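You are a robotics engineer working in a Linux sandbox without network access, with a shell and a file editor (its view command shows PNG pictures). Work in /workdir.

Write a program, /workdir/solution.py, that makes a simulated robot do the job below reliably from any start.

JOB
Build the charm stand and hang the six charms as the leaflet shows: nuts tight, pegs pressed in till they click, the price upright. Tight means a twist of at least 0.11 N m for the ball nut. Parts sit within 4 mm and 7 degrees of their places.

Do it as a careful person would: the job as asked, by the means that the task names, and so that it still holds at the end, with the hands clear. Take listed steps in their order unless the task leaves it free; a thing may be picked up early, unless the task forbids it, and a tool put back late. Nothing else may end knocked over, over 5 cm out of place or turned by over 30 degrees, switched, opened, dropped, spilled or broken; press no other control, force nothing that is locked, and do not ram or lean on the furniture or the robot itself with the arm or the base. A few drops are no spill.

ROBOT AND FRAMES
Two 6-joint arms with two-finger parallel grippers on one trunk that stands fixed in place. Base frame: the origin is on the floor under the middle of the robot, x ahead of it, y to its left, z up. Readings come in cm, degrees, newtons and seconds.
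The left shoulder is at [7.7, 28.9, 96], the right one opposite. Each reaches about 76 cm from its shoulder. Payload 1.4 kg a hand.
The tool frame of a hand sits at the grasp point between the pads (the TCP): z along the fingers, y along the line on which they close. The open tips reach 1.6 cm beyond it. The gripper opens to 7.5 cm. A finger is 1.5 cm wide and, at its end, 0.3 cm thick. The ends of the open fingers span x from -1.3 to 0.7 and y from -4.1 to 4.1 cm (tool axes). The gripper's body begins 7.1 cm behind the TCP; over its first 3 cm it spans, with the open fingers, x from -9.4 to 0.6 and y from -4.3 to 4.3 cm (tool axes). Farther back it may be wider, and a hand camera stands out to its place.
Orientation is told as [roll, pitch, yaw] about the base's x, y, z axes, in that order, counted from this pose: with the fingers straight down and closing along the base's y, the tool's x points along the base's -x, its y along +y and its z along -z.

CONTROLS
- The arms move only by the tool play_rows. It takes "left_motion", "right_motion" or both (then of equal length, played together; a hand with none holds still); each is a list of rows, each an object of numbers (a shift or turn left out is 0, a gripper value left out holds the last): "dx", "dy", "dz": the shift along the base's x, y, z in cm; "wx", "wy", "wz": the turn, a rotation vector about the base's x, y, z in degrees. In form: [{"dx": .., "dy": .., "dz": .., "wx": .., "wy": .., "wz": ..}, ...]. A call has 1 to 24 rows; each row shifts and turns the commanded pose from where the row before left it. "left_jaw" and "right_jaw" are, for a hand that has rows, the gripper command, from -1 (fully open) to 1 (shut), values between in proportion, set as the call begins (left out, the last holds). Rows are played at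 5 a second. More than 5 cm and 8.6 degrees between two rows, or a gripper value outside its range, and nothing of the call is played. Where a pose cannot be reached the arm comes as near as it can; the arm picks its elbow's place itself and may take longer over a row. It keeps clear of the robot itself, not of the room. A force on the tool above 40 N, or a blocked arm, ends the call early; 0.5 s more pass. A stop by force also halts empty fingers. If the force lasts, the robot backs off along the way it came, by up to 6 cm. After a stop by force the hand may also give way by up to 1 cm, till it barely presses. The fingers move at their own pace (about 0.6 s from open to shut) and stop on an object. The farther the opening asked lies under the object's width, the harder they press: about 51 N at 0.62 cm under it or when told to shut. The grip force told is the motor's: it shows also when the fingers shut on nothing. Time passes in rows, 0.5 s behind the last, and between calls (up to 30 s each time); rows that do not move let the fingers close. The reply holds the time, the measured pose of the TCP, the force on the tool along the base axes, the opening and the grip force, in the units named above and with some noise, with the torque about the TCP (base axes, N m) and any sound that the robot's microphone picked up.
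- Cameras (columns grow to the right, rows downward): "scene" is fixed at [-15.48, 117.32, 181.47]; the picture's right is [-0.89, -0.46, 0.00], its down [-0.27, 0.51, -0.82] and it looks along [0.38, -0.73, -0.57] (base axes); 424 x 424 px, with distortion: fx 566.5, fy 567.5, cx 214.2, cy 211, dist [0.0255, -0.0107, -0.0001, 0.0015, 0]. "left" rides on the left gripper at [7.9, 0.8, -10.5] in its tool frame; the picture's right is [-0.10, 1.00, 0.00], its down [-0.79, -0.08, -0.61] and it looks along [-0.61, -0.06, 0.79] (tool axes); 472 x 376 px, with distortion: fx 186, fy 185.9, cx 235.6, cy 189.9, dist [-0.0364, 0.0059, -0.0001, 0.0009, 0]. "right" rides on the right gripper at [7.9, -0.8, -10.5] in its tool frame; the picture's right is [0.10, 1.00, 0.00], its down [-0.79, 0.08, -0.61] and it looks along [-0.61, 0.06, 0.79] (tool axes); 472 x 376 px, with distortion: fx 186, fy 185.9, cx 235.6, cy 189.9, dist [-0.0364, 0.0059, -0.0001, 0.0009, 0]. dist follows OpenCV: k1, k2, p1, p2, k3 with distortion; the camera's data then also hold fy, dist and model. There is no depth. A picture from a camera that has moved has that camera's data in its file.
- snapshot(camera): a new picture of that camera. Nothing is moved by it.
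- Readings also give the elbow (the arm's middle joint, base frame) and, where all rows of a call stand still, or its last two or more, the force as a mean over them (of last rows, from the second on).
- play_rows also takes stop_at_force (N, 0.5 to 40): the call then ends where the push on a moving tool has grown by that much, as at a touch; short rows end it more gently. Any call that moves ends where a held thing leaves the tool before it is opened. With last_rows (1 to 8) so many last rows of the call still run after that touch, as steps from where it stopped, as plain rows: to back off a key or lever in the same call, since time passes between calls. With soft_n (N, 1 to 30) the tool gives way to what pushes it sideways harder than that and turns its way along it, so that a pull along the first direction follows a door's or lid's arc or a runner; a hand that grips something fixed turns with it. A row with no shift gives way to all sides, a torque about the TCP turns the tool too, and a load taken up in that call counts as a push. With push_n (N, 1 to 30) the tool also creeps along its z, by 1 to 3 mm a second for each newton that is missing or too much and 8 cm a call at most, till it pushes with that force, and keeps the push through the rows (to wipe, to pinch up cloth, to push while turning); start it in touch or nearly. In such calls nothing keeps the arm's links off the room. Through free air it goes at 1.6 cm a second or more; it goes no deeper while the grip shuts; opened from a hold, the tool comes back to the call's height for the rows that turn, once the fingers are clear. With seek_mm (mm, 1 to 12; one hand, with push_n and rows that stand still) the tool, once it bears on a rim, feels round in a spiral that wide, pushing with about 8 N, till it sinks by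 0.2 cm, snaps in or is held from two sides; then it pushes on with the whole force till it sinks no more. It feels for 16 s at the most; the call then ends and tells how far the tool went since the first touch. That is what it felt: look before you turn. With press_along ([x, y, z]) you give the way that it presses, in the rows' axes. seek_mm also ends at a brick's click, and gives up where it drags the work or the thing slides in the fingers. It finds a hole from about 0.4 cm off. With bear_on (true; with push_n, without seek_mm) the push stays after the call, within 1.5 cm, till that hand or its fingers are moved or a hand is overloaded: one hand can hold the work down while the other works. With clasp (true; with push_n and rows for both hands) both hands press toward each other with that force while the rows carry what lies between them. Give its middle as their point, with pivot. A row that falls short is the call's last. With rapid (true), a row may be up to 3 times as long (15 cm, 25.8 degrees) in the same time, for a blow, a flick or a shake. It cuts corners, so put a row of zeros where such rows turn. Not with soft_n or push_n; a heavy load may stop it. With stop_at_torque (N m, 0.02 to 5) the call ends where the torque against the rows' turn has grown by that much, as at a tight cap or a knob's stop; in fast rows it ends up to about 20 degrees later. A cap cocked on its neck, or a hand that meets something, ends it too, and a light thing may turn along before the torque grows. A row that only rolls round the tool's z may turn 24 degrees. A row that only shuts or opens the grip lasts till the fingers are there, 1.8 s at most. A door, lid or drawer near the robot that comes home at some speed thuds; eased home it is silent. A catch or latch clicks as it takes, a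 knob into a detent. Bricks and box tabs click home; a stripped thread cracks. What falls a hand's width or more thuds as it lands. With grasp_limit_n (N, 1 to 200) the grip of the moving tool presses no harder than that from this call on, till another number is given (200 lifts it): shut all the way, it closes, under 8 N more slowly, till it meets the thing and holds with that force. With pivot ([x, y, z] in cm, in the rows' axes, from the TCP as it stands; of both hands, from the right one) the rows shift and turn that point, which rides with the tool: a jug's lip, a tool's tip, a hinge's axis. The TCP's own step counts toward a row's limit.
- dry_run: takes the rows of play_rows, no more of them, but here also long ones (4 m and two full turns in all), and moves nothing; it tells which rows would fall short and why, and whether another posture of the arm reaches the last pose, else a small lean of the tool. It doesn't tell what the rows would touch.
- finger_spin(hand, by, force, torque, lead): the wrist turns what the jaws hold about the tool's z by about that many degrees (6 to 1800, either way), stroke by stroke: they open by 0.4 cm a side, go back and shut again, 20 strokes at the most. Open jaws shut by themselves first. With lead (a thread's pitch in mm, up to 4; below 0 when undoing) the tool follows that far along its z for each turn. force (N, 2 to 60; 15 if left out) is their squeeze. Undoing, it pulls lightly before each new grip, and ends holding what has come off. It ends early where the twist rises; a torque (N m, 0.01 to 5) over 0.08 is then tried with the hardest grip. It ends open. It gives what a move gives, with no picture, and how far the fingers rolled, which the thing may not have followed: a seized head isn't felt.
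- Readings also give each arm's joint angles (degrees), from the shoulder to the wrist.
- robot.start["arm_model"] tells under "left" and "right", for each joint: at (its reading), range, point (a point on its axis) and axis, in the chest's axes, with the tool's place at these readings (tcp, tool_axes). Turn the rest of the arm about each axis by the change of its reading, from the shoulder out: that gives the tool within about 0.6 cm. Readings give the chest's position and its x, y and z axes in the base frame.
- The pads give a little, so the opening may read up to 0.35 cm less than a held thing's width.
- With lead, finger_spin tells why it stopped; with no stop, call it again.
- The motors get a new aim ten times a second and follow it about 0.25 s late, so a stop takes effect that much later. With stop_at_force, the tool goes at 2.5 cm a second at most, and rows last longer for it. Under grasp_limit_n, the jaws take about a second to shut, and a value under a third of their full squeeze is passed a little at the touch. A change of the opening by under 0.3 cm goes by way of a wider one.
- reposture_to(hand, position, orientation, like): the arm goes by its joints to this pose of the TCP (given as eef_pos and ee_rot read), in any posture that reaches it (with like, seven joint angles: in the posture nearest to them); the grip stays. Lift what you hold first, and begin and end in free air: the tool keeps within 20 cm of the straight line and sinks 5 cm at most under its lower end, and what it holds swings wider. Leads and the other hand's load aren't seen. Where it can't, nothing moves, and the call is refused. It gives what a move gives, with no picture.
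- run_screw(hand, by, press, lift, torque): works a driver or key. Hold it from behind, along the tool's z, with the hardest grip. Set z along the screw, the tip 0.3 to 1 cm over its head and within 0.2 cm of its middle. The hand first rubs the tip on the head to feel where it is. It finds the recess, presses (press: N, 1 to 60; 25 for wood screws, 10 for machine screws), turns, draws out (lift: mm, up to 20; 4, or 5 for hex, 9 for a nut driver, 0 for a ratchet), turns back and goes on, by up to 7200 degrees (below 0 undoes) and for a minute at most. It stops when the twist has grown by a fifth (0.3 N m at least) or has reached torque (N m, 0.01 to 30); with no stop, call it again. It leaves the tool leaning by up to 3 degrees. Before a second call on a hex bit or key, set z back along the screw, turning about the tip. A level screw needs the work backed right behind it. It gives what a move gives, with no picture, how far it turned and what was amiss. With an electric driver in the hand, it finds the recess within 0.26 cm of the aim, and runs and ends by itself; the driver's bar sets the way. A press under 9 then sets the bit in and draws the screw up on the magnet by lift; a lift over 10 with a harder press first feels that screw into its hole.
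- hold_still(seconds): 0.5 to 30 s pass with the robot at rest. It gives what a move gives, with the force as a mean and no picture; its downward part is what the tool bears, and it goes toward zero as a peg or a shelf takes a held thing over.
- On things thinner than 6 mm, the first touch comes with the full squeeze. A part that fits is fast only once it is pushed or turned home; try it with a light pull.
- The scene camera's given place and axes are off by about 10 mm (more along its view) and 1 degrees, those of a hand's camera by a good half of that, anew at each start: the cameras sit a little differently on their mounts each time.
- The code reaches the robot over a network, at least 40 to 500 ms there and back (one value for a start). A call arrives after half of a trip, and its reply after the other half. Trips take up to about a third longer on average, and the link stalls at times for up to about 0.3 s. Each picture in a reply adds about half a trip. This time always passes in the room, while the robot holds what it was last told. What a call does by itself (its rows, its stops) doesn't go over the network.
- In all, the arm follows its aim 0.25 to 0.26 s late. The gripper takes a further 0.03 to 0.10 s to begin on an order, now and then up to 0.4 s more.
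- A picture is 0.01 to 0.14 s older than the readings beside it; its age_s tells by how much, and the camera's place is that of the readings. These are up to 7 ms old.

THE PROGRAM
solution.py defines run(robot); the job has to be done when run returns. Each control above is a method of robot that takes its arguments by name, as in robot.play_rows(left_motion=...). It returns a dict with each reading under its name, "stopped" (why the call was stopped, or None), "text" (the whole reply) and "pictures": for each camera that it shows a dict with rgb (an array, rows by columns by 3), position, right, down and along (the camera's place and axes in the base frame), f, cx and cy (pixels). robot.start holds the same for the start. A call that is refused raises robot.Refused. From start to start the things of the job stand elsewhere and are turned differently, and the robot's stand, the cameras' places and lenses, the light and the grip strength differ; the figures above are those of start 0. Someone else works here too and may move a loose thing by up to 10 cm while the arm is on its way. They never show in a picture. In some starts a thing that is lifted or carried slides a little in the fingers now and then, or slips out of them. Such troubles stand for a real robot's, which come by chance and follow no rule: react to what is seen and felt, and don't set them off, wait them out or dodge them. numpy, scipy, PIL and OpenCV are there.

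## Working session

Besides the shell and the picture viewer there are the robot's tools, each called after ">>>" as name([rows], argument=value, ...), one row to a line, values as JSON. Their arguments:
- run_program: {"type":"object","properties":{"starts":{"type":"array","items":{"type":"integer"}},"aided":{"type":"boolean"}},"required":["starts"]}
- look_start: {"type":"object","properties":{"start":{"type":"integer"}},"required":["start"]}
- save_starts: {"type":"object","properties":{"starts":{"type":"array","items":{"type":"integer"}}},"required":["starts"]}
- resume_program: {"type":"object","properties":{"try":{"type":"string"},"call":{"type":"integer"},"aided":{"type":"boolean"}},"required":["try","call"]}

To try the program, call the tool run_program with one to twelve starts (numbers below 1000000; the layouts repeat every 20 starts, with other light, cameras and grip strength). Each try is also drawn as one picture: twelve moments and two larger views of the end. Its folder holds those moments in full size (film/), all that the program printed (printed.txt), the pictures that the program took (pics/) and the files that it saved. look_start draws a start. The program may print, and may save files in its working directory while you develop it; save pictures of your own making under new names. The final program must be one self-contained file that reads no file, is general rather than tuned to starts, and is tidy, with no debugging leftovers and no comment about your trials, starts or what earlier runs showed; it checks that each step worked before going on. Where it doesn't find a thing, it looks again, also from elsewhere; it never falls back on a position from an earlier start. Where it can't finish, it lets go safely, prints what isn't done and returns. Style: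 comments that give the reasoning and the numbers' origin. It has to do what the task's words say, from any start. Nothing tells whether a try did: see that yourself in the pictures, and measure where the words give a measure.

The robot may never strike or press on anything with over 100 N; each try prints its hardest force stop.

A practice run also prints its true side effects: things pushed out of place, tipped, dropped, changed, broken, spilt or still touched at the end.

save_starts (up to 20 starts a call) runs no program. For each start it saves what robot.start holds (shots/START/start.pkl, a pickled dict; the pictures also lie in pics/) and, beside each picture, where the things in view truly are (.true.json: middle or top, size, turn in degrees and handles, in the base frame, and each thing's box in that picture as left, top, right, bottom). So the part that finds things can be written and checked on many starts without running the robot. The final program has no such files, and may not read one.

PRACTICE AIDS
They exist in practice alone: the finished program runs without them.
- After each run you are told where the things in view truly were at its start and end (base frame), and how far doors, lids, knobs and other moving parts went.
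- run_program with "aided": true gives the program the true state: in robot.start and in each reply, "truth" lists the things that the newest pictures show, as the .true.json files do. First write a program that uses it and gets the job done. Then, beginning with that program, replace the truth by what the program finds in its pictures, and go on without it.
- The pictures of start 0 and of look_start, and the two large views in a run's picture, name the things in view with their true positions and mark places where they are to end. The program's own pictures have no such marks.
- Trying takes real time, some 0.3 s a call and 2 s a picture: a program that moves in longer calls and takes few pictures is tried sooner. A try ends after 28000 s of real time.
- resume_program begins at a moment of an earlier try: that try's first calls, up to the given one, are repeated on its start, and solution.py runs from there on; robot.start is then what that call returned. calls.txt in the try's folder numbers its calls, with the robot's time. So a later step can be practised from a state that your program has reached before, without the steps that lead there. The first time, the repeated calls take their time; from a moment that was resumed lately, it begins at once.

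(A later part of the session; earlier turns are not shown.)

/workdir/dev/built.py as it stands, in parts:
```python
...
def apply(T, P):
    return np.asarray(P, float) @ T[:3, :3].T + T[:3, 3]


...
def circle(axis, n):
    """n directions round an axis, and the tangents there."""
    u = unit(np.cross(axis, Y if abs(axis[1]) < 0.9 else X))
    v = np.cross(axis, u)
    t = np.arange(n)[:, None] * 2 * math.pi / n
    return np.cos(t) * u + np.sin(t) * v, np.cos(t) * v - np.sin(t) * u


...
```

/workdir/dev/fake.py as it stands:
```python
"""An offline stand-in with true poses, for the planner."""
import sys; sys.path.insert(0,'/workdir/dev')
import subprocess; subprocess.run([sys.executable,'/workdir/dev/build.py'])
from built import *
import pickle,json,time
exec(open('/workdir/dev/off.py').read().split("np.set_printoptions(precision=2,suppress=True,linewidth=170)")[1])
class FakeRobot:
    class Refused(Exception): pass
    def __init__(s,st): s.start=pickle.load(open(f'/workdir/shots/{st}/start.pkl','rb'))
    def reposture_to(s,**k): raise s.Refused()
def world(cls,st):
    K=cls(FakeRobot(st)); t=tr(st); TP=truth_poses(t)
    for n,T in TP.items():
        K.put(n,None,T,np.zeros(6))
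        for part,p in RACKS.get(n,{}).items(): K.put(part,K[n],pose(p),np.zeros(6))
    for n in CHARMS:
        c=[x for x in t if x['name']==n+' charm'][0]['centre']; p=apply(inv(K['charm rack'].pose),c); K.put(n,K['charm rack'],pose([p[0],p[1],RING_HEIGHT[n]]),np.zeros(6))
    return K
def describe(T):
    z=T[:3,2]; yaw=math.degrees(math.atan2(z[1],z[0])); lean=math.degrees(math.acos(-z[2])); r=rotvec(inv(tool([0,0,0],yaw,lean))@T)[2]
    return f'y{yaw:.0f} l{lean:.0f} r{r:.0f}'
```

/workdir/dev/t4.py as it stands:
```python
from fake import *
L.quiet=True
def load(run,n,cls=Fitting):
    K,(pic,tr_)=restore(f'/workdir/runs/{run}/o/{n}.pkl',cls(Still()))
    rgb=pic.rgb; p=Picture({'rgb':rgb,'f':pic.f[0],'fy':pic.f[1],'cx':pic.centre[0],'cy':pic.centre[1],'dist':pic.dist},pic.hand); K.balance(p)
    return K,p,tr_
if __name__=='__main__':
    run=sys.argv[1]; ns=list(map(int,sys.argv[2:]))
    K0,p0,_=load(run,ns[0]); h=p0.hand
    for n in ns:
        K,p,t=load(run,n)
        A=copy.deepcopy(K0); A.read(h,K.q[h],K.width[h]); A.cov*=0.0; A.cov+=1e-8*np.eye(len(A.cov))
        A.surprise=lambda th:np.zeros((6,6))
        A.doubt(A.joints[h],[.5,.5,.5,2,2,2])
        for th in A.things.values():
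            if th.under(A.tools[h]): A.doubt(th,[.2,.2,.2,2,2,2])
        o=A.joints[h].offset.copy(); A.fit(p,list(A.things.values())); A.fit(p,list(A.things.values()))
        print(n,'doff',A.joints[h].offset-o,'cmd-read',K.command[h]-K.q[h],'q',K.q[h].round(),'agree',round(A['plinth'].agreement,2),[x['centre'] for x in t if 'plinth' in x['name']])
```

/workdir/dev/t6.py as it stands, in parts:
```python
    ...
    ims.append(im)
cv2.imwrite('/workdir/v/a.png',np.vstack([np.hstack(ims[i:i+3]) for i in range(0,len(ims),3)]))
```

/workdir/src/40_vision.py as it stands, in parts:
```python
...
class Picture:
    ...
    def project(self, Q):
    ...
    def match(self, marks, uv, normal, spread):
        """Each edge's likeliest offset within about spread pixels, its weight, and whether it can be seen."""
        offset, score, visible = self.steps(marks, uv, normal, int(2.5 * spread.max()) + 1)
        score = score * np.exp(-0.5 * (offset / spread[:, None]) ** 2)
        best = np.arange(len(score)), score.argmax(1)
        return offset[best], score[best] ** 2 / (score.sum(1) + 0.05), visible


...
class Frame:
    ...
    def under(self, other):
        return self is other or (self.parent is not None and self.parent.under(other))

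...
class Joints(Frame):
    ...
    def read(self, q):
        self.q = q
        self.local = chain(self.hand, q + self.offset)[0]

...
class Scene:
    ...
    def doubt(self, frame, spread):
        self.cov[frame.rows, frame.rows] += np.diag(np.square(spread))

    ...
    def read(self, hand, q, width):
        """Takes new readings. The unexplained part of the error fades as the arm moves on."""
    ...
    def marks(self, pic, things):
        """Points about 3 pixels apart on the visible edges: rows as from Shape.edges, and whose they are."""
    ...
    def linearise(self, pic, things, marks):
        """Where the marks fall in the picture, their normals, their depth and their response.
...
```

```bash
cd /workdir && for s in 0 2 7; do echo == $s; grep -v -E "LOOK [0-9]+ (left|right) *$|search|    line" runs/015_start$s/log.txt | grep -v LOOK | cut -c1-230 | head -60; done
```

```text
== 0
[9|14] survey 3 {'plinth': 4, 'kit rack': 3, 'peg rack': 4, 'rail': 4, 'charm rack': 4, 'nut 0': 3, 'nut 1': 2}
[9|14] CHECKPOINT survey call 9
[11|20] PLAN post 0 left [-0.17  0.    7.2 ] [ 0.87  0.   -0.5 ] None
[16|29]   at grip [ 0.18 -0.04 -0.06] [ 0.02  0.27 -0.15]
[17|30]   clasp post 0 left 1.72 of 1.8
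[19|32] CHECKPOINT has0 call 19
[28|42]   lined [ 0.03 -0.07  0.43] [0.1  0.06 0.06] [(67.2, 7.7, 84.8, -88.0, 2), (66.1, 16.4, 83.5, -89.0, 0)]
[29|44]   dipped [-0.3   0.11 -0.78]
[31|44] PECK 0 [-0.  0.  0.] [-0.18  0.02 -0.84] [(67.0, 7.8, 83.5, -88.0, 1), (66.1, 16.4, 83.5, -89.0, 0)]
[33|48]   pressed [ 0.06  0.07 -1.37] [(66.9, 7.7, 82.9, -89.0, 1), (66.1, 16.4, 83.5, -89.0, 0)]
[37|53] [(67.1, 7.7, 82.9, -89.0, 0), (66.1, 16.4, 83.5, -89.0, 0)] [(65.1, -6.6, 74.9, -89.0, 0)] [(41.6, 6.8, 75.2, -91.0, 90)]
[39|59] PLAN post 1 left [-0.79  0.   11.85] [ 0.98  0.   -0.17] [ 0.75 -0.    5.78]
[44|69]   at grip [ 0.02 -0.04 -0.09] [-0.2  -0.02  0.06]
[45|70]   clasp post 1 left 1.72 of 1.8
[47|72] PLAN post 1 left [-0.94  0.01 11.6 ] [ 0.99  0.   -0.17] [ 0.75 -0.    5.78]
[55|91]   at grip [ 0.07 -0.07  0.01] [-0.02  0.11  0.21]
[56|92]   clasp post 1 right 1.73 of 1.8
[61|103] CHECKPOINT has1 call 61
[71|116]   lined [0.15 0.01 0.47] [0.11 0.07 0.07] [(67.1, 7.7, 82.9, -89.0, 0), (67.6, -20.7, 84.8, 90.0, 1)]
[72|117]   dipped [0.09 0.11 0.21]
[74|117] PECK 0 [-0.  0.  0.] [ 0.2  -0.01  0.08] [(67.1, 7.7, 82.9, -89.0, 0), (67.6, -20.7, 84.5, 90.0, 1)]
[78|121]   lined [0.01 0.   0.21] [0.09 0.04 0.04] [(67.1, 7.7, 82.9, -89.0, 0), (67.6, -20.7, 84.5, 90.0, 1)]
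[79|122]   dipped [0.05 0.02 0.22]
[81|122] PECK 1 [-0.  0.  0.] [0.17 0.01 0.09] [(67.1, 7.7, 82.9, -89.0, 0), (67.6, -20.7, 84.5, 90.0, 1)]
[89|130]   lined [ 0.37 -0.06  0.67] [0.11 0.08 0.08] [(67.1, 7.7, 82.9, -89.0, 0), (67.8, -20.7, 85.0, 91.0, 2)]
[90|131]   dipped [ 0.31 -0.17  0.2 ]
[92|131] PECK 2 [ 0.07 -0.06  0.  ] [ 0.43 -0.04  0.09] [(67.1, 7.7, 82.9, -89.0, 0), (67.7, -20.7, 84.5, 91.0, 2)]
[96|135]   lined [ 0.25 -0.02  0.57] [0.1  0.04 0.04] [(67.1, 7.7, 82.9, -89.0, 0), (67.7, -20.6, 84.9, 91.0, 2)]
[97|136]   dipped [0.07 0.08 0.22]
[99|136] PECK 3 [ 0.07 -0.06  0.  ] [ 0.17 -0.01  0.09] [(67.1, 7.7, 82.9, -89.0, 0), (67.6, -20.7, 84.5, 91.0, 1)]
[105|142]   lined [0.18 0.17 0.67] [0.11 0.07 0.07] [(67.1, 7.7, 82.9, -89.0, 0), (67.7, -20.6, 84.9, 90.0, 2)]
[106|143]   dipped [0.17 0.19 0.21]
[108|143] PECK 4 [-0.02  0.13  0.  ] [0.33 0.37 0.11] [(67.1, 7.7, 82.9, -89.0, 0), (67.7, -20.6, 84.5, 90.0, 2)]
[114|149]   lined [0.25 0.19 0.65] [0.1  0.06 0.06] [(67.1, 7.7, 82.9, -89.0, 0), (67.7, -20.7, 84.9, 91.0, 2)]
[115|150]   dipped [0.15 0.24 0.23]
[117|150] PECK 5 [-0.02  0.13  0.  ] [ 0.38 -0.01  0.11] [(67.1, 7.7, 82.9, -89.0, 0), (67.7, -20.7, 84.5, 91.0, 2)]
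[128|162]   lined [ 0.12 -0.13  0.59] [0.12 0.08 0.08] [(67.1, 7.7, 82.9, -89.0, 0), (67.7, -20.7, 84.8, 91.0, 1)]
[129|163]   dipped [-0.12 -0.09  0.2 ]
[131|163] PECK 6 [-0.09 -0.13  0.  ] [ 0.07 -0.08  0.07] [(67.1, 7.7, 82.9, -89.0, 0), (67.5, -20.7, 84.4, 91.0, 1)]
[136|168]   lined [ 0.01 -0.09  0.48] [0.1  0.04 0.04] [(67.1, 7.7, 82.9, -89.0, 0), (67.5, -20.7, 84.7, 91.0, 2)]
[137|169]   dipped [-0.12 -0.03  0.29]
[139|169] PECK 7 [-0.09 -0.13  0.  ] [ 0.09 -0.13  0.15] [(67.1, 7.7, 82.9, -89.0, 0), (67.4, -20.7, 84.5, 91.0, 2)]
[144|174]   lined [0.32 0.11 0.59] [0.1  0.06 0.06] [(67.1, 7.7, 82.9, -89.0, 0), (67.7, -20.6, 84.8, 91.0, 1)]
[145|174]   dipped [0.16 0.05 0.23]
[147|174] PECK 8 [ 0.17  0.04 -0.  ] [0.41 0.1  0.1 ] [(67.1, 7.7, 82.9, -89.0, 0), (67.6, -20.6, 84.4, 91.0, 1)]
[152|179]   lined [0.31 0.07 0.42] [0.1  0.05 0.05] [(67.1, 7.7, 82.9, -89.0, 0), (67.6, -20.6, 84.6, 91.0, 1)]
[153|181]   dipped [ 0.15  0.06 -0.15]
[155|181] PECK 9 [ 0.17  0.04 -0.  ] [ 0.35 -0.01 -0.29] [(67.1, 7.7, 82.9, -89.0, 0), (67.5, -20.6, 84.1, 91.0, 1)]
[157|186]   pressed [ 0.72 -0.06 -0.91] [(67.1, 7.7, 82.9, -88.0, 0), (68.6, -20.6, 83.3, 91.0, 5)]
[161|190] [(67.1, 7.7, 82.9, -88.0, 0), (68.0, -20.7, 82.9, 92.0, 0)] [(65.3, -6.6, 74.9, -88.0, 0)] [(41.6, 6.8, 75.2, -91.0, 90)]
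[163|197] PLAN rail left [ 0.   -3.42  2.2 ] [ 0. -0. -1.] [0.18 0.3  1.2 ]
[165|202]    surprise peg rack 12.23 16.68 4.57
[165|202]    surprise rail 19.65 24.41 6.29
[169|208]   at grip [-0.05 -0.21  0.17] [0.26 0.15 0.05]
[170|209]   clasp rail left 1.78 of 1.8
[172|211] PLAN rail left [-0.   -3.17  2.06] [-0.   -0.01 -1.  ] [0.18 0.3  1.2 ]
[179|228]   at grip [-0.02 -0.04  0.1 ] [-0.1  -0.16 -0.06]
[180|230]   clasp rail right 2.35 of 2.4
[184|238] CHECKPOINT hasl call 184
[197|257]   lined [-0.    0.03  0.41  0.02 -0.01  0.42] [0.1  0.09 0.09] [(67.8, -6.3, 93.2, -88.0, 90)]
== 2
[7|13]    surprise peg rack 12.52 17.56 4.22
[9|16] survey 3 {'plinth': 4, 'kit rack': 3, 'peg rack': 4, 'rail': 4, 'charm rack': 4, 'nut 0': 3, 'nut 1': 3}
[9|16] CHECKPOINT survey call 9
[11|21] PLAN post 0 left [-0.17  0.    7.2 ] [ 0.87  0.   -0.5 ] None
[16|30]   at grip [ 0.16 -0.23 -0.02] [0.02 0.2  0.09]
[17|31]   clasp post 0 left 1.7 of 1.8
[19|33] CHECKPOINT has0 call 19
[30|44]   lined [ 0.18 -0.05  0.5 ] [0.1  0.06 0.06] [(61.6, 9.5, 84.7, -90.0, 1), (65.9, 20.4, 83.5, -90.0, 0)]
[31|45]   dipped [0.16 0.05 0.26]
[33|45] PECK 0 [-0.  0.  0.] [ 0.11 -0.06  0.13] [(61.5, 9.5, 84.5, -90.0, 1), (65.9, 20.4, 83.5, -90.0, 0)]
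[38|50]   lined [ 0.1  -0.03  0.4 ] [0.09 0.05 0.05] [(61.6, 9.5, 84.6, -90.0, 1), (65.9, 20.4, 83.5, -90.0, 0)]
[39|51]   dipped [ 0.05 -0.1   0.21]
[40|51]    surprise kit rack 19.57 23.63 3.97
[41|51] PECK 1 [-0.  0.  0.] [0.07 0.1  0.14] [(61.6, 9.5, 84.5, -90.0, 1), (65.9, 20.4, 83.5, -90.0, 0)]
[46|55]   lined [ 0.18 -0.14  0.59] [0.09 0.05 0.05] [(61.6, 9.4, 84.8, -90.0, 2), (65.9, 20.4, 83.5, -90.0, 0)]
[47|57]   dipped [ 0.13 -0.14  0.23]
[49|57] PECK 2 [ 0.07 -0.06  0.  ] [ 0.11 -0.17  0.14] [(61.6, 9.4, 84.5, -89.0, 1), (65.9, 20.4, 83.5, -90.0, 0)]
[53|60]   lined [ 0.23 -0.15  0.53] [0.09 0.04 0.04] [(61.6, 9.4, 84.8, -89.0, 2), (65.9, 20.4, 83.5, -90.0, 0)]
[54|61]   dipped [ 0.16 -0.13  0.19]
[56|61] PECK 3 [ 0.07 -0.06  0.  ] [ 0.15 -0.16  0.14] [(61.6, 9.4, 84.5, -89.0, 1), (65.9, 20.4, 83.5, -90.0, 0)]
[60|65]   lined [0.11 0.14 0.34] [0.09 0.05 0.05] [(61.6, 9.5, 84.6, -90.0, 1), (65.9, 20.4, 83.5, -90.0, 0)]
[61|66]   dipped [ 0.02 -0.06  0.27]
[63|66] PECK 4 [-0.02  0.13  0.  ] [0.08 0.16 0.15] [(61.6, 9.5, 84.5, -90.0, 1), (65.9, 20.4, 83.5, -90.0, 0)]
[69|72]   lined [0.23 0.09 0.58] [0.09 0.05 0.06] [(61.6, 9.4, 84.8, -90.0, 1), (65.9, 20.4, 83.5, -90.0, 0)]
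[70|73]   dipped [0.15 0.13 0.22]
[72|73] PECK 5 [-0.02  0.13  0.  ] [0.15 0.09 0.13] [(61.6, 9.5, 84.5, -90.0, 1), (65.9, 20.4, 83.5, -90.0, 0)]
[74|75]    surprise plinth 23.33 27.37 2.48
[77|77]   lined [ 0.03 -0.21  0.61] [0.09 0.05 0.05] [(61.4, 8.9, 84.8, -91.0, 2), (65.9, 20.4, 83.5, -90.0, 0)]
[78|79]   dipped [-0.03 -0.2   0.28]
[80|79] PECK 6 [-0.09 -0.13  0.  ] [ 0.03 -0.25  0.14] [(61.4, 9.0, 84.5, -92.0, 2), (65.9, 20.4, 83.5, -90.0, 0)]
[89|87]   lined [-0.05 -0.17  0.33] [0.1  0.07 0.07] [(61.3, 9.0, 84.6, -91.0, 1), (65.9, 20.4, 83.5, -90.0, 0)]
[90|88]   dipped [-0.14 -0.4   0.28]
[92|88] PECK 7 [-0.09 -0.13  0.  ] [-0.11 -0.32  0.13] [(61.3, 9.0, 84.5, -91.0, 1), (65.9, 20.4, 83.5, -90.0, 0)]
[97|93]   lined [ 0.28 -0.02  0.48] [0.09 0.06 0.06] [(61.6, 9.5, 84.8, -89.0, 1), (65.9, 20.4, 83.5, -90.0, 0)]
[98|94]   dipped [0.29 0.15 0.22]
[100|94] PECK 8 [ 0.17  0.04 -0.  ] [ 0.16 -0.08  0.11] [(61.5, 9.5, 84.5, -89.0, 1), (65.9, 20.4, 83.5, -90.0, 0)]
[105|98]   lined [ 0.3  -0.09  0.55] [0.09 0.05 0.05] [(61.7, 9.7, 84.8, -89.0, 2), (65.9, 20.4, 83.5, -90.0, 0)]
[106|99]   dipped [0.27 0.04 0.18]
[108|99] PECK 9 [ 0.17  0.04 -0.  ] [0.23 0.12 0.13] [(61.7, 9.7, 84.5, -89.0, 1), (65.9, 20.4, 83.5, -90.0, 0)]
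[113|104]   lined [-0.03  0.07  0.37] [0.1  0.06 0.06] [(61.4, 9.1, 84.6, -92.0, 3), (65.9, 20.4, 83.5, -90.0, 0)]
[114|105]   dipped [-0.2   0.02 -0.18]
[116|105] PECK 10 [-0.18  0.09  0.  ] [-0.1   0.02 -0.32] [(61.3, 9.1, 84.1, -92.0, 3), (65.9, 20.4, 83.5, -90.0, 0)]
[118|110]   pressed [ 0.16 -0.13 -1.4 ] [(61.4, 9.5, 82.9, -91.0, 2), (65.9, 20.4, 83.5, -90.0, 0)]
[122|114] [(61.6, 9.5, 82.9, -90.0, 0), (65.9, 20.4, 83.5, -90.0, 0)] [(59.3, -4.7, 74.9, -90.0, 0)] [(37.0, -8.1, 75.2, -89.0, 90)]
[124|120] PLAN post 1 left [-0.79  0.   11.85] [ 0.98  0.   -0.17] [ 0.75 -0.    5.78]
[129|130]   at grip [ 0.03 -0.19  0.  ] [-0.08 -0.1   0.11]
[130|132]   clasp post 1 left 1.7 of 1.8
[132|133] PLAN post 1 left [-0.76 -0.01 11.57] [ 0.99 -0.   -0.16] [ 0.75 -0.    5.78]
[139|150]   at grip [-0.02  0.13  0.07] [-0.09  0.01  0.11]
[140|151]   clasp post 1 right 1.73 of 1.8
[145|161] CHECKPOINT has1 call 145
[153|171]   lined [0.27 0.07 0.66] [0.09 0.05 0.05] [(61.6, 9.5, 82.9, -90.0, 0), (61.9, -18.8, 84.9, 88.0, 2)]
[154|172]   dipped [0.28 0.12 0.29]
[156|172] PECK 0 [-0.  0.  0.] [0.37 0.1  0.14] [(61.6, 9.5, 82.9, -90.0, 0), (61.9, -18.8, 84.5, 88.0, 1)]
[162|178]   lined [0.14 0.   0.47] [0.09 0.06 0.06] [(61.6, 9.5, 82.9, -90.0, 0), (61.8, -18.8, 84.7, 88.0, 2)]
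[163|179]   dipped [-0.3   0.11 -0.68]
[165|179] PECK 1 [-0.  0.  0.] [-0.07 -0.01 -0.76] [(61.6, 9.4, 82.9, -91.0, 0), (61.6, -18.9, 83.5, 88.0, 3)]
[167|183]   pressed [ 0.44  0.1  -0.85] [(61.6, 9.5, 82.9, -90.0, 0), (62.1, -18.8, 83.3, 88.0, 3)]
[171|187] [(61.6, 9.5, 82.9, -90.0, 0), (61.7, -18.9, 82.9, 90.0, 0)] [(59.4, -4.7, 74.9, -90.0, 0)] [(37.0, -8.1, 75.2, -89.0, 90)]
[173|194] PLAN rail right [0.   3.42 2.2 ] [ 0. -0. -1.] [0.06 0.34 1.2 ]
== 7
[9|16]    surprise peg rack 13.47 17.5 3.12
[9|16] survey 3 {'plinth': 4, 'kit rack': 2, 'peg rack': 4, 'rail': 4, 'charm rack': 3, 'nut 0': 2, 'nut 1': 3}
[9|16] CHECKPOINT survey call 9
[11|22] PLAN post 0 left [-0.17  0.    7.2 ] [ 0.87  0.   -0.5 ] None
[16|30]   at grip [ 0.04 -0.02 -0.13] [ 0.03  0.03 -0.11]
[17|31]   clasp post 0 left 1.7 of 1.8
[19|33] CHECKPOINT has0 call 19
[21|38]    surprise plinth 15.04 22.07 6.41
[30|47]   lined [0.23 0.03 0.61] [0.1  0.07 0.07] [(64.0, 10.6, 84.8, -99.0, 2), (62.7, 21.1, 83.5, -82.0, 0)]
[31|48]   dipped [0.19 0.03 0.24]
[33|48] PECK 0 [-0.  0.  0.] [0.24 0.   0.13] [(63.9, 10.6, 84.5, -99.0, 1), (62.7, 21.1, 83.5, -82.0, 0)]
[35|50]    surprise kit rack 18.3 22.36 4.27
[35|50]    surprise plinth 11.88 20.04 4.77
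[41|56]   lined [ 0.06 -0.1   0.41] [0.1  0.06 0.06] [(63.9, 10.7, 84.7, -99.0, 1), (62.7, 21.1, 83.5, -82.0, 0)]
[42|57]   dipped [-0.01 -0.17  0.16]
[43|57]    surprise kit rack 18.49 23.81 6.03
[43|57]    surprise plinth 15.42 19.95 5.84
[44|57] PECK 1 [-0.  0.  0.] [0.07 0.13 0.14] [(63.9, 10.7, 84.5, -99.0, 1), (62.7, 21.1, 83.5, -82.0, 0)]
[49|63]   lined [ 0.22 -0.09  0.57] [0.09 0.05 0.06] [(64.0, 10.6, 84.9, -98.0, 2), (62.7, 21.1, 83.5, -82.0, 0)]
[50|64]   dipped [ 0.09 -0.21  0.14]
[52|64] PECK 2 [ 0.07 -0.06  0.  ] [ 0.18 -0.08  0.13] [(63.9, 10.6, 84.5, -98.0, 1), (62.7, 21.1, 83.5, -82.0, 0)]
[54|66]    surprise kit rack 17.04 21.83 4.82
[54|66]    surprise plinth 16.39 20.68 2.42
[58|70]   lined [ 0.12 -0.09  0.35] [0.09 0.05 0.06] [(63.9, 10.6, 84.6, -98.0, 1), (62.7, 21.1, 83.5, -82.0, 0)]
[59|71]   dipped [ 0.06 -0.05  0.15]
[61|71] PECK 3 [ 0.07 -0.06  0.  ] [ 0.17 -0.08  0.12] [(63.9, 10.6, 84.5, -98.0, 1), (62.7, 21.1, 83.5, -82.0, 0)]
[63|73]    surprise plinth 13.22 19.65 2.94
[65|75]   lined [0.13 0.06 0.27] [0.08 0.04 0.04] [(63.9, 10.6, 84.5, -98.0, 1), (62.7, 21.1, 83.5, -82.0, 0)]
[66|76]   dipped [0.12 0.14 0.1 ]
[67|76]    surprise kit rack 15.04 19.92 6.29
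[67|76]    surprise plinth 14.18 18.88 3.43
[68|76] PECK 4 [-0.02  0.13  0.  ] [0.15 0.01 0.11] [(63.9, 10.6, 84.5, -98.0, 1), (62.7, 21.1, 83.5, -82.0, 0)]
[70|78]    surprise plinth 13.79 19.9 2.74
[73|81]   lined [0.14 0.02 0.44] [0.09 0.05 0.05] [(63.9, 10.6, 84.7, -99.0, 2), (62.7, 21.1, 83.5, -82.0, 0)]
[74|82]   dipped [0.05 0.04 0.17]
[76|82] PECK 5 [-0.02  0.13  0.  ] [0.12 0.13 0.13] [(63.9, 10.7, 84.5, -99.0, 1), (62.7, 21.1, 83.5, -82.0, 0)]
[78|84]    surprise plinth 16.85 21.39 2.07
[80|86]   lined [ 0.09 -0.24  0.56] [0.08 0.05 0.05] [(63.9, 10.6, 84.8, -98.0, 2), (62.7, 21.1, 83.5, -82.0, 0)]
[81|88]   dipped [-0.05 -0.4   0.15]
[82|88]    surprise plinth 14.67 20.99 5.42
[83|88] PECK 6 [-0.09 -0.13  0.  ] [ 0.16 -0.14  0.13] [(63.9, 10.6, 84.5, -98.0, 1), (62.7, 21.1, 83.5, -82.0, 0)]
[85|90]    surprise plinth 12.1 20.36 3.47
[87|92]   lined [ 0.19 -0.23  0.7 ] [0.08 0.04 0.05] [(63.9, 10.6, 85.0, -98.0, 2), (62.7, 21.1, 83.5, -82.0, 0)]
[88|93]   dipped [ 0.07 -0.18  0.12]
[90|93] PECK 7 [-0.09 -0.13  0.  ] [ 0.12 -0.16  0.12] [(63.8, 10.6, 84.5, -98.0, 1), (62.7, 21.1, 83.5, -82.0, 0)]
[96|99]   lined [ 0.37 -0.07  0.42] [0.09 0.06 0.06] [(64.1, 10.9, 84.7, -97.0, 2), (62.7, 21.1, 83.5, -82.0, 0)]
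[97|100]   dipped [ 0.29 -0.17  0.17]
[99|100] PECK 8 [ 0.17  0.04 -0.  ] [0.41 0.05 0.12] [(64.1, 10.9, 84.5, -97.0, 2), (62.7, 21.1, 83.5, -82.0, 0)]
[101|102]    surprise plinth 14.66 21.18 3.28
[105|106]   lined [0.39 0.03 0.48] [0.09 0.06 0.06] [(64.1, 10.8, 84.8, -98.0, 2), (62.7, 21.1, 83.5, -82.0, 0)]
[106|107]   dipped [ 0.3  -0.03  0.16]
[108|107] PECK 9 [ 0.17  0.04 -0.  ] [0.34 0.15 0.14] [(64.0, 10.8, 84.5, -98.0, 2), (62.7, 21.1, 83.5, -82.0, 0)]
[115|114]   lined [0.05 0.04 0.52] [0.09 0.07 0.07] [(63.9, 10.8, 84.8, -98.0, 1), (62.7, 21.1, 83.5, -82.0, 0)]
[116|116]   dipped [-0.11 -0.13  0.04]
[118|116] PECK 10 [-0.18  0.09  0.  ] [-0.02  0.06  0.04] [(63.8, 10.8, 84.4, -98.0, 1), (62.7, 21.1, 83.5, -82.0, 0)]
[120|118]    surprise kit rack 13.11 21.77 6.49
[120|118]    surprise plinth 10.45 17.5 6.22
[123|121]   lined [-0.07  0.08  0.51] [0.09 0.05 0.05] [(63.7, 10.8, 84.7, -98.0, 1), (62.7, 21.1, 83.5, -82.0, 0)]
[124|122]   dipped [-0.17 -0.02  0.17]
[126|122] PECK 11 [-0.18  0.09  0.  ] [-0.1   0.19  0.13] [(63.7, 10.8, 84.5, -98.0, 1), (62.7, 21.1, 83.5, -82.0, 0)]
```

```bash
cd /workdir && grep -n -E "LOOK|PECK" runs/015_start7/log.txt | sed -n 8,26p | cut -c1-150; cat > dev/zoom.py <<'E'
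"""zoom.py thing x,y,z half scale run/n ... -> v/a.png : raw and overlaid crops round a point of a thing"""
from t4 import *
name,pt,half,sc=sys.argv[1],np.array(eval(sys.argv[2]),float),int(sys.argv[3]),int(sys.argv[4]); top=[];bot=[]
for a in sys.argv[5:]:
    if '/' in a: run,a=a.split('/')
    K,p,t=load(run,int(a)); th=list(K.things.values()); K.fit(p,th)
    c=p.project(apply(inv(K.eyes[p.hand].pose)@K[name].pose,pt)).round()
    A=np.array([[-sc,0,(c[0]+half)*sc],[0,-sc,(c[1]+half)*sc]],float)
    im=cv2.warpAffine((p.rgb[:,:,::-1]**.7*255).astype(np.uint8),A,(2*half*sc,)*2,flags=cv2.INTER_CUBIC); raw=im.copy(); cv2.putText(raw,a,(4,16),0,.55,(0,255,255),2)
    th+=K.fingers['left']+K.fingers['right']; m=K.marks(p,th); uv,n,*_=K.linearise(p,th,m); o,w,v=p.match(m,uv,n,np.ones(len(m)))
    for u,k,ww,vv in zip(uv,m[:,11],w,v): cv2.circle(im,tuple(np.int32((A@[*u,1])*16)),24,(0,255,0) if ww>.2 else (0,0,255) if vv and k==0 else (255,128,0),-1,cv2.LINE_AA,4)
    top.append(raw); bot.append(im)
cv2.imwrite('/workdir/v/a.png',np.vstack([np.hstack(top),np.hstack(bot)]))
E
cd dev; python3 zoom.py "post 0" 0,0,-1 22 8 015_start7/10 11 12 13
```

```text
25:[21|38] LOOK 8 left post0:0.94/102
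26:[22|38] LOOK 9 right post0:0.82/17 star:0.42/12
27:[24|40] LOOK 10 left post0:0.85/101
28:[25|40] LOOK 11 right post0:0.68/19 star:0.50/12
37:[32|48] LOOK 12 left post0:0.90/102
38:[33|48] LOOK 13 right post0:0.56/16 star:0.58/12
39:[33|48] PECK 0 [-0.  0.  0.] [0.24 0.   0.13] [(63.9, 10.6, 84.5, -99.0, 1), (62.7, 21.1, 83.5, -82.0, 0)]
42:[35|50] LOOK 14 left post0:0.91/103
43:[36|50] LOOK 15 right post0:0.50/16
54:[43|57] LOOK 16 left post0:0.85/105
55:[44|57] LOOK 17 right post0:0.65/17 star:0.42/12
56:[44|57] PECK 1 [-0.  0.  0.] [0.07 0.13 0.14] [(63.9, 10.7, 84.5, -99.0, 1), (62.7, 21.1, 83.5, -82.0, 0)]
57:[46|59] LOOK 18 left post0:0.91/103
58:[47|59] LOOK 19 right post0:0.56/18 star:0.50/12
64:[51|64] LOOK 20 left post0:0.86/102
65:[52|64] LOOK 21 right post0:0.79/14
66:[52|64] PECK 2 [ 0.07 -0.06  0.  ] [ 0.18 -0.08  0.13] [(63.9, 10.6, 84.5, -98.0, 1), (62.7, 21.1, 83.5, -82.0, 0)]
69:[54|66] LOOK 22 left post0:0.84/100
70:[55|66] LOOK 23 right post0:0.80/15 star:0.55/11
```

View /workdir/v/a.png

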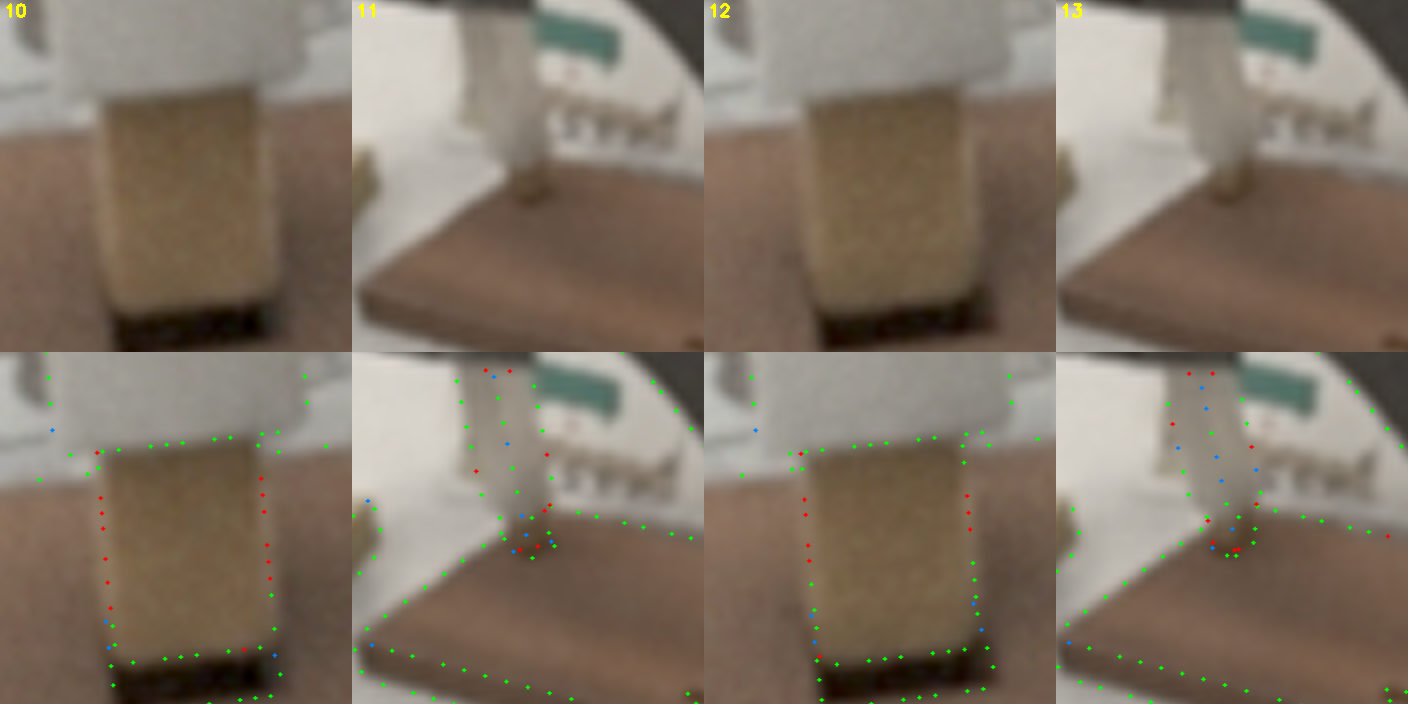

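```bash
cd /workdir/dev && cat > /tmp/t.py <<'E'
import sys; sys.path.insert(0,'/workdir/dev')
from t4 import *
run=sys.argv[1]; ns=list(map(int,sys.argv[2:]))
K0,p0,_=load(run,ns[0]); h=p0.hand; K0.fit(p0,list(K0.things.values()))
for n in ns:
    K,p,t=load(run,n)
    A=copy.deepcopy(K0); A.joints[h].read(K.motors[h]); A.cov=1e-8*np.eye(len(A.cov))
    A.surprise=lambda th:np.zeros((6,6))
    A.doubt(A.joints[h],[.5,.3,.05,.1,.3,.3])
    for th in A.things.values():
        if th.under(A.tools[h]): A.doubt(th,[.2,.2,.2,2,2,2])
    o=A.joints[h].offset.copy(); A.fit(p,list(A.things.values())); A.fit(p,list(A.things.values()))
    d=A.joints[h].offset-o
    print(n,'true-motor',d,'model',K.q[h]-K.motors[h],'cmd-motor',K.command[h]-K.motors[h],'true1',round(K.motors[h][0]+d[0],2),[x['centre'] for x in t if 'plinth' in x['name']])
E
python3 /tmp/t.py 015_start7 10 12 14 16 18 20 22 24 26 28 30 32 34; sed -n 12,32p ../runs/015_start7/trace.txt | cut -c1-200; sed -n 28,53p ../runs/015_start7/log.txt | grep line
```

```text
10 true-motor [-0.12 -0.02 -0.03 -0.05  0.09 -0.05] model [-0.17 -0.08 -0.01  0.04 -0.11 -0.07] cmd-motor [ 0.24  1.15  0.37 -1.13  0.61  0.67] true1 22.8 [[59.4, -3.0, 74.9]]
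12 true-motor [ 0.1  -0.1  -0.05 -0.04  0.14 -0.02] model [-0.04 -0.13 -0.01 -0.02 -0.01  0.02] cmd-motor [ 0.05  1.85  0.26  0.43  0.02 -0.08] true1 22.78 [[59.4, -3.0, 74.9]]
14 true-motor [ 0.21  0.27 -0.04 -0.09  0.07  0.1 ] model [-0.08  0.13 -0.01  0.01  0.01 -0.03] cmd-motor [ 0.1  -1.9   0.39 -0.23 -0.02  0.16] true1 22.74 [[59.4, -3.0, 74.9]]
16 true-motor [ 0.07 -0.05 -0.03 -0.07  0.15  0.03] model [ 0.01 -0.12 -0.01 -0.01  0.01  0.02] cmd-motor [-0.01  1.68  0.26  0.39 -0.01 -0.08] true1 22.75 [[59.4, -3.0, 74.9]]
18 true-motor [ 0.04  0.31 -0.04 -0.11  0.04  0.09] model [-0.    0.13 -0.01  0.01  0.02 -0.02] cmd-motor [ 0.   -1.87  0.34 -0.19 -0.05  0.12] true1 22.72 [[59.4, -3.0, 74.9]]
20 true-motor [ 0.05 -0.08 -0.03 -0.05  0.09 -0.03] model [ 0.03 -0.13 -0.01 -0.01  0.02  0.02] cmd-motor [-0.04  1.8   0.25  0.33 -0.06 -0.07] true1 22.74 [[59.4, -3.0, 74.9]]
22 true-motor [-0.09  0.24  0.02 -0.07  0.    0.1 ] model [ 0.08  0.13 -0.01  0.01  0.03 -0.02] cmd-motor [-0.1  -1.92  0.42 -0.26 -0.08  0.12] true1 22.72 [[59.4, -3.0, 74.9]]
24 true-motor [-0.06 -0.12 -0.02 -0.04  0.13 -0.  ] model [-0.03 -0.12 -0.01 -0.01  0.02  0.01] cmd-motor [ 0.04  1.66  0.24  0.31 -0.05 -0.03] true1 22.77 [[59.4, -3.0, 74.9]]
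26 true-motor [-0.07  0.28 -0.01 -0.1  -0.03  0.06] model [ 0.01  0.13 -0.01  0.01  0.03 -0.02] cmd-motor [-0.02 -1.84  0.4  -0.27 -0.07  0.08] true1 22.74 [[59.4, -3.0, 74.9]]
28 true-motor [ 0.13 -0.13 -0.03 -0.04  0.18  0.01] model [-0.06 -0.11 -0.   -0.02 -0.   -0.  ] cmd-motor [0.07 1.61 0.16 0.48 0.   0.02] true1 22.78 [[59.4, -3.0, 74.9]]
30 true-motor [ 0.17  0.26 -0.01 -0.08  0.07  0.11] model [-0.01  0.13 -0.01  0.01  0.03 -0.02] cmd-motor [ 0.01 -1.87  0.47 -0.33 -0.08  0.1 ] true1 22.74 [[59.4, -3.0, 74.9]]
32 true-motor [ 0.16 -0.05 -0.04 -0.06  0.2   0.02] model [-0.01 -0.12 -0.01 -0.01  0.01  0.  ] cmd-motor [ 0.01  1.71  0.21  0.33 -0.03 -0.01] true1 22.76 [[59.4, -3.0, 74.9]]
34 true-motor [ 0.18  0.24  0.01 -0.06  0.08  0.13] model [-0.05  0.14 -0.01  0.01  0.02 -0.02] cmd-motor [ 0.06 -1.96  0.49 -0.26 -0.06  0.11] true1 22.72 [[59.4, -3.0, 74.9]]
[23|40] left 3 aim [63.01  9.83 87.6 ] miss [-0.18 -0.06 -0.1 ] dq [ 0.14 -0.13  0.41 -0.16  0.04 -0.13] q [ 23.  42.  96. -24. 103.   5.] w 1.7
[26|42] left 0 aim [63.08  9.69 87.45] miss [-0.14  0.02 -0.17] dq [ 0.07 -0.03 -0.04  0.68  0.09 -0.11] q [ 23.  43.  96. -25. 103.   5.] w 1.7
[27|43] left 0 aim [63.09  9.67 87.51] miss [ 0.03 -0.11  0.19] dq [ 0.07 -0.12  0.03 -0.29  0.03  0.23] q [ 23.  42.  96. -26. 103.   5.] w 1.7
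[28|45] left 0 aim [63.1   9.63 87.45] miss [0.06 0.   0.22] dq [-0.05 -0.18  0.04 -0.2  -0.09 -0.03] q [ 23.  43.  96. -26. 103.   5.] w 1.7
[29|46] left 0 aim [63.09  9.66 87.55] miss [0.06 0.06 0.05] dq [-0.05  0.01 -0.1   0.04  0.09 -0.07] q [ 23.  43.  96. -25. 103.   4.] w 1.7
[30|47] left 0 aim [63.12  9.69 87.45] miss [0.01 0.07 0.12] dq [-0.06 -0.16  0.08 -0.02 -0.06 -0.27] q [ 23.  43.  96. -25. 103.   5.] w 1.7
[31|48] left 0 aim [62.97  9.83 86.39] miss [ 0.17 -0.07  0.81] dq [-0.01 -0.69 -0.05 -0.2  -0.01  0.09] q [ 23.  43.  96. -26. 103.   5.] w 1.7
[34|50] left 0 aim [63.23  9.79 87.57] miss [-0.03  0.17 -0.3 ] dq [-0.15  0.21 -0.15  0.54 -0.11 -0.21] q [ 22.  43.  96. -25. 103.   5.] w 1.7
[37|52] left 0 aim [63.17 10.   87.52] miss [ 0.02 -0.17  0.11] dq [ 0.19  0.02 -0.04 -0.31  0.1  -0.3 ] q [ 23.  43.  96. -25. 103.   5.] w 1.7
[38|53] left 0 aim [63.2   9.87 87.63] miss [ 0.04  0.04 -0.05] dq [-0.13  0.08  0.05 -0.23 -0.2   0.39] q [ 23.  43.  96. -26. 103.   5.] w 1.7
[39|54] left 0 aim [63.15  9.95 87.43] miss [ 0.07 -0.1   0.15] dq [ 0.1   0.01 -0.03 -0.36  0.08 -0.21] q [ 23.  43.  96. -25. 103.   4.] w 1.7
[40|55] left 0 aim [63.13  9.88 87.44] miss [-0.07  0.04 -0.1 ] dq [-0.01 -0.03 -0.    0.37 -0.01  0.02] q [ 23.  43.  96. -25. 103.   5.] w 1.7
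[41|56] left 0 aim [63.14  9.88 87.47] miss [-0.06 -0.03 -0.04] dq [ 0.07 -0.02  0.03  0.13  0.08 -0.05] q [ 23.  43.  96. -25. 103.   4.] w 1.7
[42|57] left 0 aim [62.94  9.91 86.46] miss [ 0.09 -0.13  0.72] dq [ 0.09 -0.68  0.09 -0.27  0.08  0.12] q [ 23.  43.  96. -25. 103.   5.] w 1.7
[45|59] left 0 aim [63.16  9.79 87.61] miss [-0.1  -0.01 -0.29] dq [ 0.05  0.2  -0.05  0.35 -0.01 -0.17] q [ 23.  43.  96. -25. 103.   4.] w 1.7
[48|61] left 0 aim [63.14  9.75 87.55] miss [-0.02 -0.02  0.1 ] dq [ 0.02 -0.14 -0.08  0.31 -0.06 -0.25] q [ 23.  42.  96. -25. 103.   5.] w 1.7
[49|63] left 0 aim [63.18  9.71 87.55] miss [-0.02  0.06  0.07] dq [-0.05 -0.15  0.19 -0.14  0.    0.09] q [ 23.  43.  96. -25. 103.   5.] w 1.7
[50|64] left 0 aim [63.    9.83 86.49] miss [ 0.09 -0.2   0.7 ] dq [ 0.16 -0.61 -0.02 -0.19  0.07  0.07] q [ 23.  43.  96. -26. 103.   5.] w 1.7
[53|66] left 0 aim [63.19  9.69 87.59] miss [-0.15 -0.14 -0.31] dq [ 0.19  0.2  -0.07  0.43 -0.   -0.15] q [ 23.  43.  96. -25. 103.   5.] w 1.7
[56|68] left 0 aim [63.13  9.54 87.52] miss [-0.07  0.09 -0.1 ] dq [-0.05 -0.05  0.16  0.11 -0.04 -0.1 ] q [ 23.  43.  96. -25. 103.   5.] w 1.7
[57|69] left 0 aim [63.05  9.6  87.42] miss [-0.05 -0.13 -0.03] dq [ 0.15  0.05  0.02 -0.09  0.09  0.08] q [ 23.  43.  96. -26. 103.   6.] w 1.7
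[25|40]     line 0.41 [-0.4  0.1  0. ] [0.45]
[26|42]     line 0.22 [-0.22  0.02  0.  ] [0.35]
[27|43]     line 0.15 [ 0.04 -0.14  0.  ] [0.75]
[28|45]     line 0.1 [ 0.1  -0.01  0.  ] [0.71]
[29|46]     line 0.12 [0.05 0.1  0.  ] [0.65]
[30|47]     line 0.11 [0.03 0.1  0.  ] [0.61]
[30|47]   lined [0.23 0.03 0.61] [0.1  0.07 0.07] [(64.0, 10.6, 84.8, -99.0, 2), (62.7, 21.1, 83.5, -82.0, 0)]
[36|50]     line 0.21 [0.21 0.03 0.  ] [0.14]
[37|52]     line 0.14 [ 0.07 -0.13  0.  ] [0.6]
[38|53]     line 0.15 [ 0.14 -0.05  0.  ] [0.55]
[39|54]     line 0.13 [ 0.11 -0.08  0.  ] [0.54]
[40|55]     line 0.12 [-0.12  0.01  0.  ] [0.33]
[41|56]     line 0.09 [-0.07 -0.05  0.  ] [0.41]
[41|56]   lined [ 0.06 -0.1   0.41] [0.1  0.06 0.06] [(63.9, 10.7, 84.7, -99.0, 1), (62.7, 21.1, 83.5, -82.0, 0)]
```

```bash
cat > /tmp/p.py <<'E'
import pickle,numpy as np
np.set_printoptions(precision=2,suppress=True,linewidth=200)
out=pickle.load(open('/tmp/h.pkl','rb'))
for j in (0,1,4,5):
  for (run,h,jj),a in out.items():
    if jj!=j: continue
    a=np.array(a); d=a[:,0]-a[:,1]; e=a[:,1]-a[:,2]; best=(9,)
    for P in np.arange(0,.35,.01):
      for fl in np.arange(0,.5,.02):
        m=a[:,1]-fl*d; l=m[0]-P; p=[]
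        for x in m: l=np.clip(l,x-P,x+P); p.append(l)
        best=min(best,(np.std((np.array(p)-a[:,2])[3:]),P,fl))
    print(j+1,run,h,np.array(best))
a=np.array(out['014_start2','left',0]); print((a[:,:3]-a[:,:3].mean(0)).T)
E
python3 /tmp/p.py
```

```text
1 014_start2 left [0.03 0.22 0.  ]
1 014_start2 right [0.02 0.17 0.  ]
1 014_start13 left [0.02 0.15 0.1 ]
1 014_start13 right [0.02 0.17 0.02]
2 014_start2 left [0.02 0.03 0.06]
2 014_start2 right [0.02 0.06 0.  ]
2 014_start13 left [0.02 0.01 0.06]
2 014_start13 right [0.02 0.01 0.08]
5 014_start2 left [0.04 0.01 0.2 ]
5 014_start2 right [0.04 0.   0.24]
5 014_start13 left [0.04 0.   0.18]
5 014_start13 right [0.04 0.   0.2 ]
6 014_start2 left [0.04 0.05 0.06]
6 014_start2 right [0.03 0.01 0.08]
6 014_start13 left [0.02 0.01 0.08]
6 014_start13 right [0.05 0.   0.08]
[[-0.08  0.12  0.32  0.52  0.72  0.92  0.72  0.52  0.32  0.12 -0.08 -0.28 -0.48 -0.68 -0.88 -1.08 -1.28 -1.08 -0.88 -0.68 -0.48 -0.28 -0.08  0.12  0.32  0.52  0.72  0.92  0.72  0.52  0.32  0.12
  -0.08 -0.28]
 [ 0.08  0.23  0.38  0.39  0.44  0.61  0.6   0.41  0.3   0.2   0.25  0.18  0.14 -0.32 -0.55 -0.82 -0.81 -0.78 -0.65 -0.68 -0.51 -0.44 -0.44 -0.41 -0.15  0.05  0.3   0.47  0.46  0.39  0.29  0.18
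   0.11  0.09]
 [ 0.22  0.23  0.25  0.2   0.23  0.38  0.38  0.34  0.34  0.31  0.41  0.41  0.38 -0.13 -0.36 -0.6  -0.57 -0.57 -0.54 -0.61 -0.6  -0.57 -0.57 -0.59 -0.35 -0.15  0.11  0.28  0.29  0.29  0.3   0.31
   0.29  0.29]]
```

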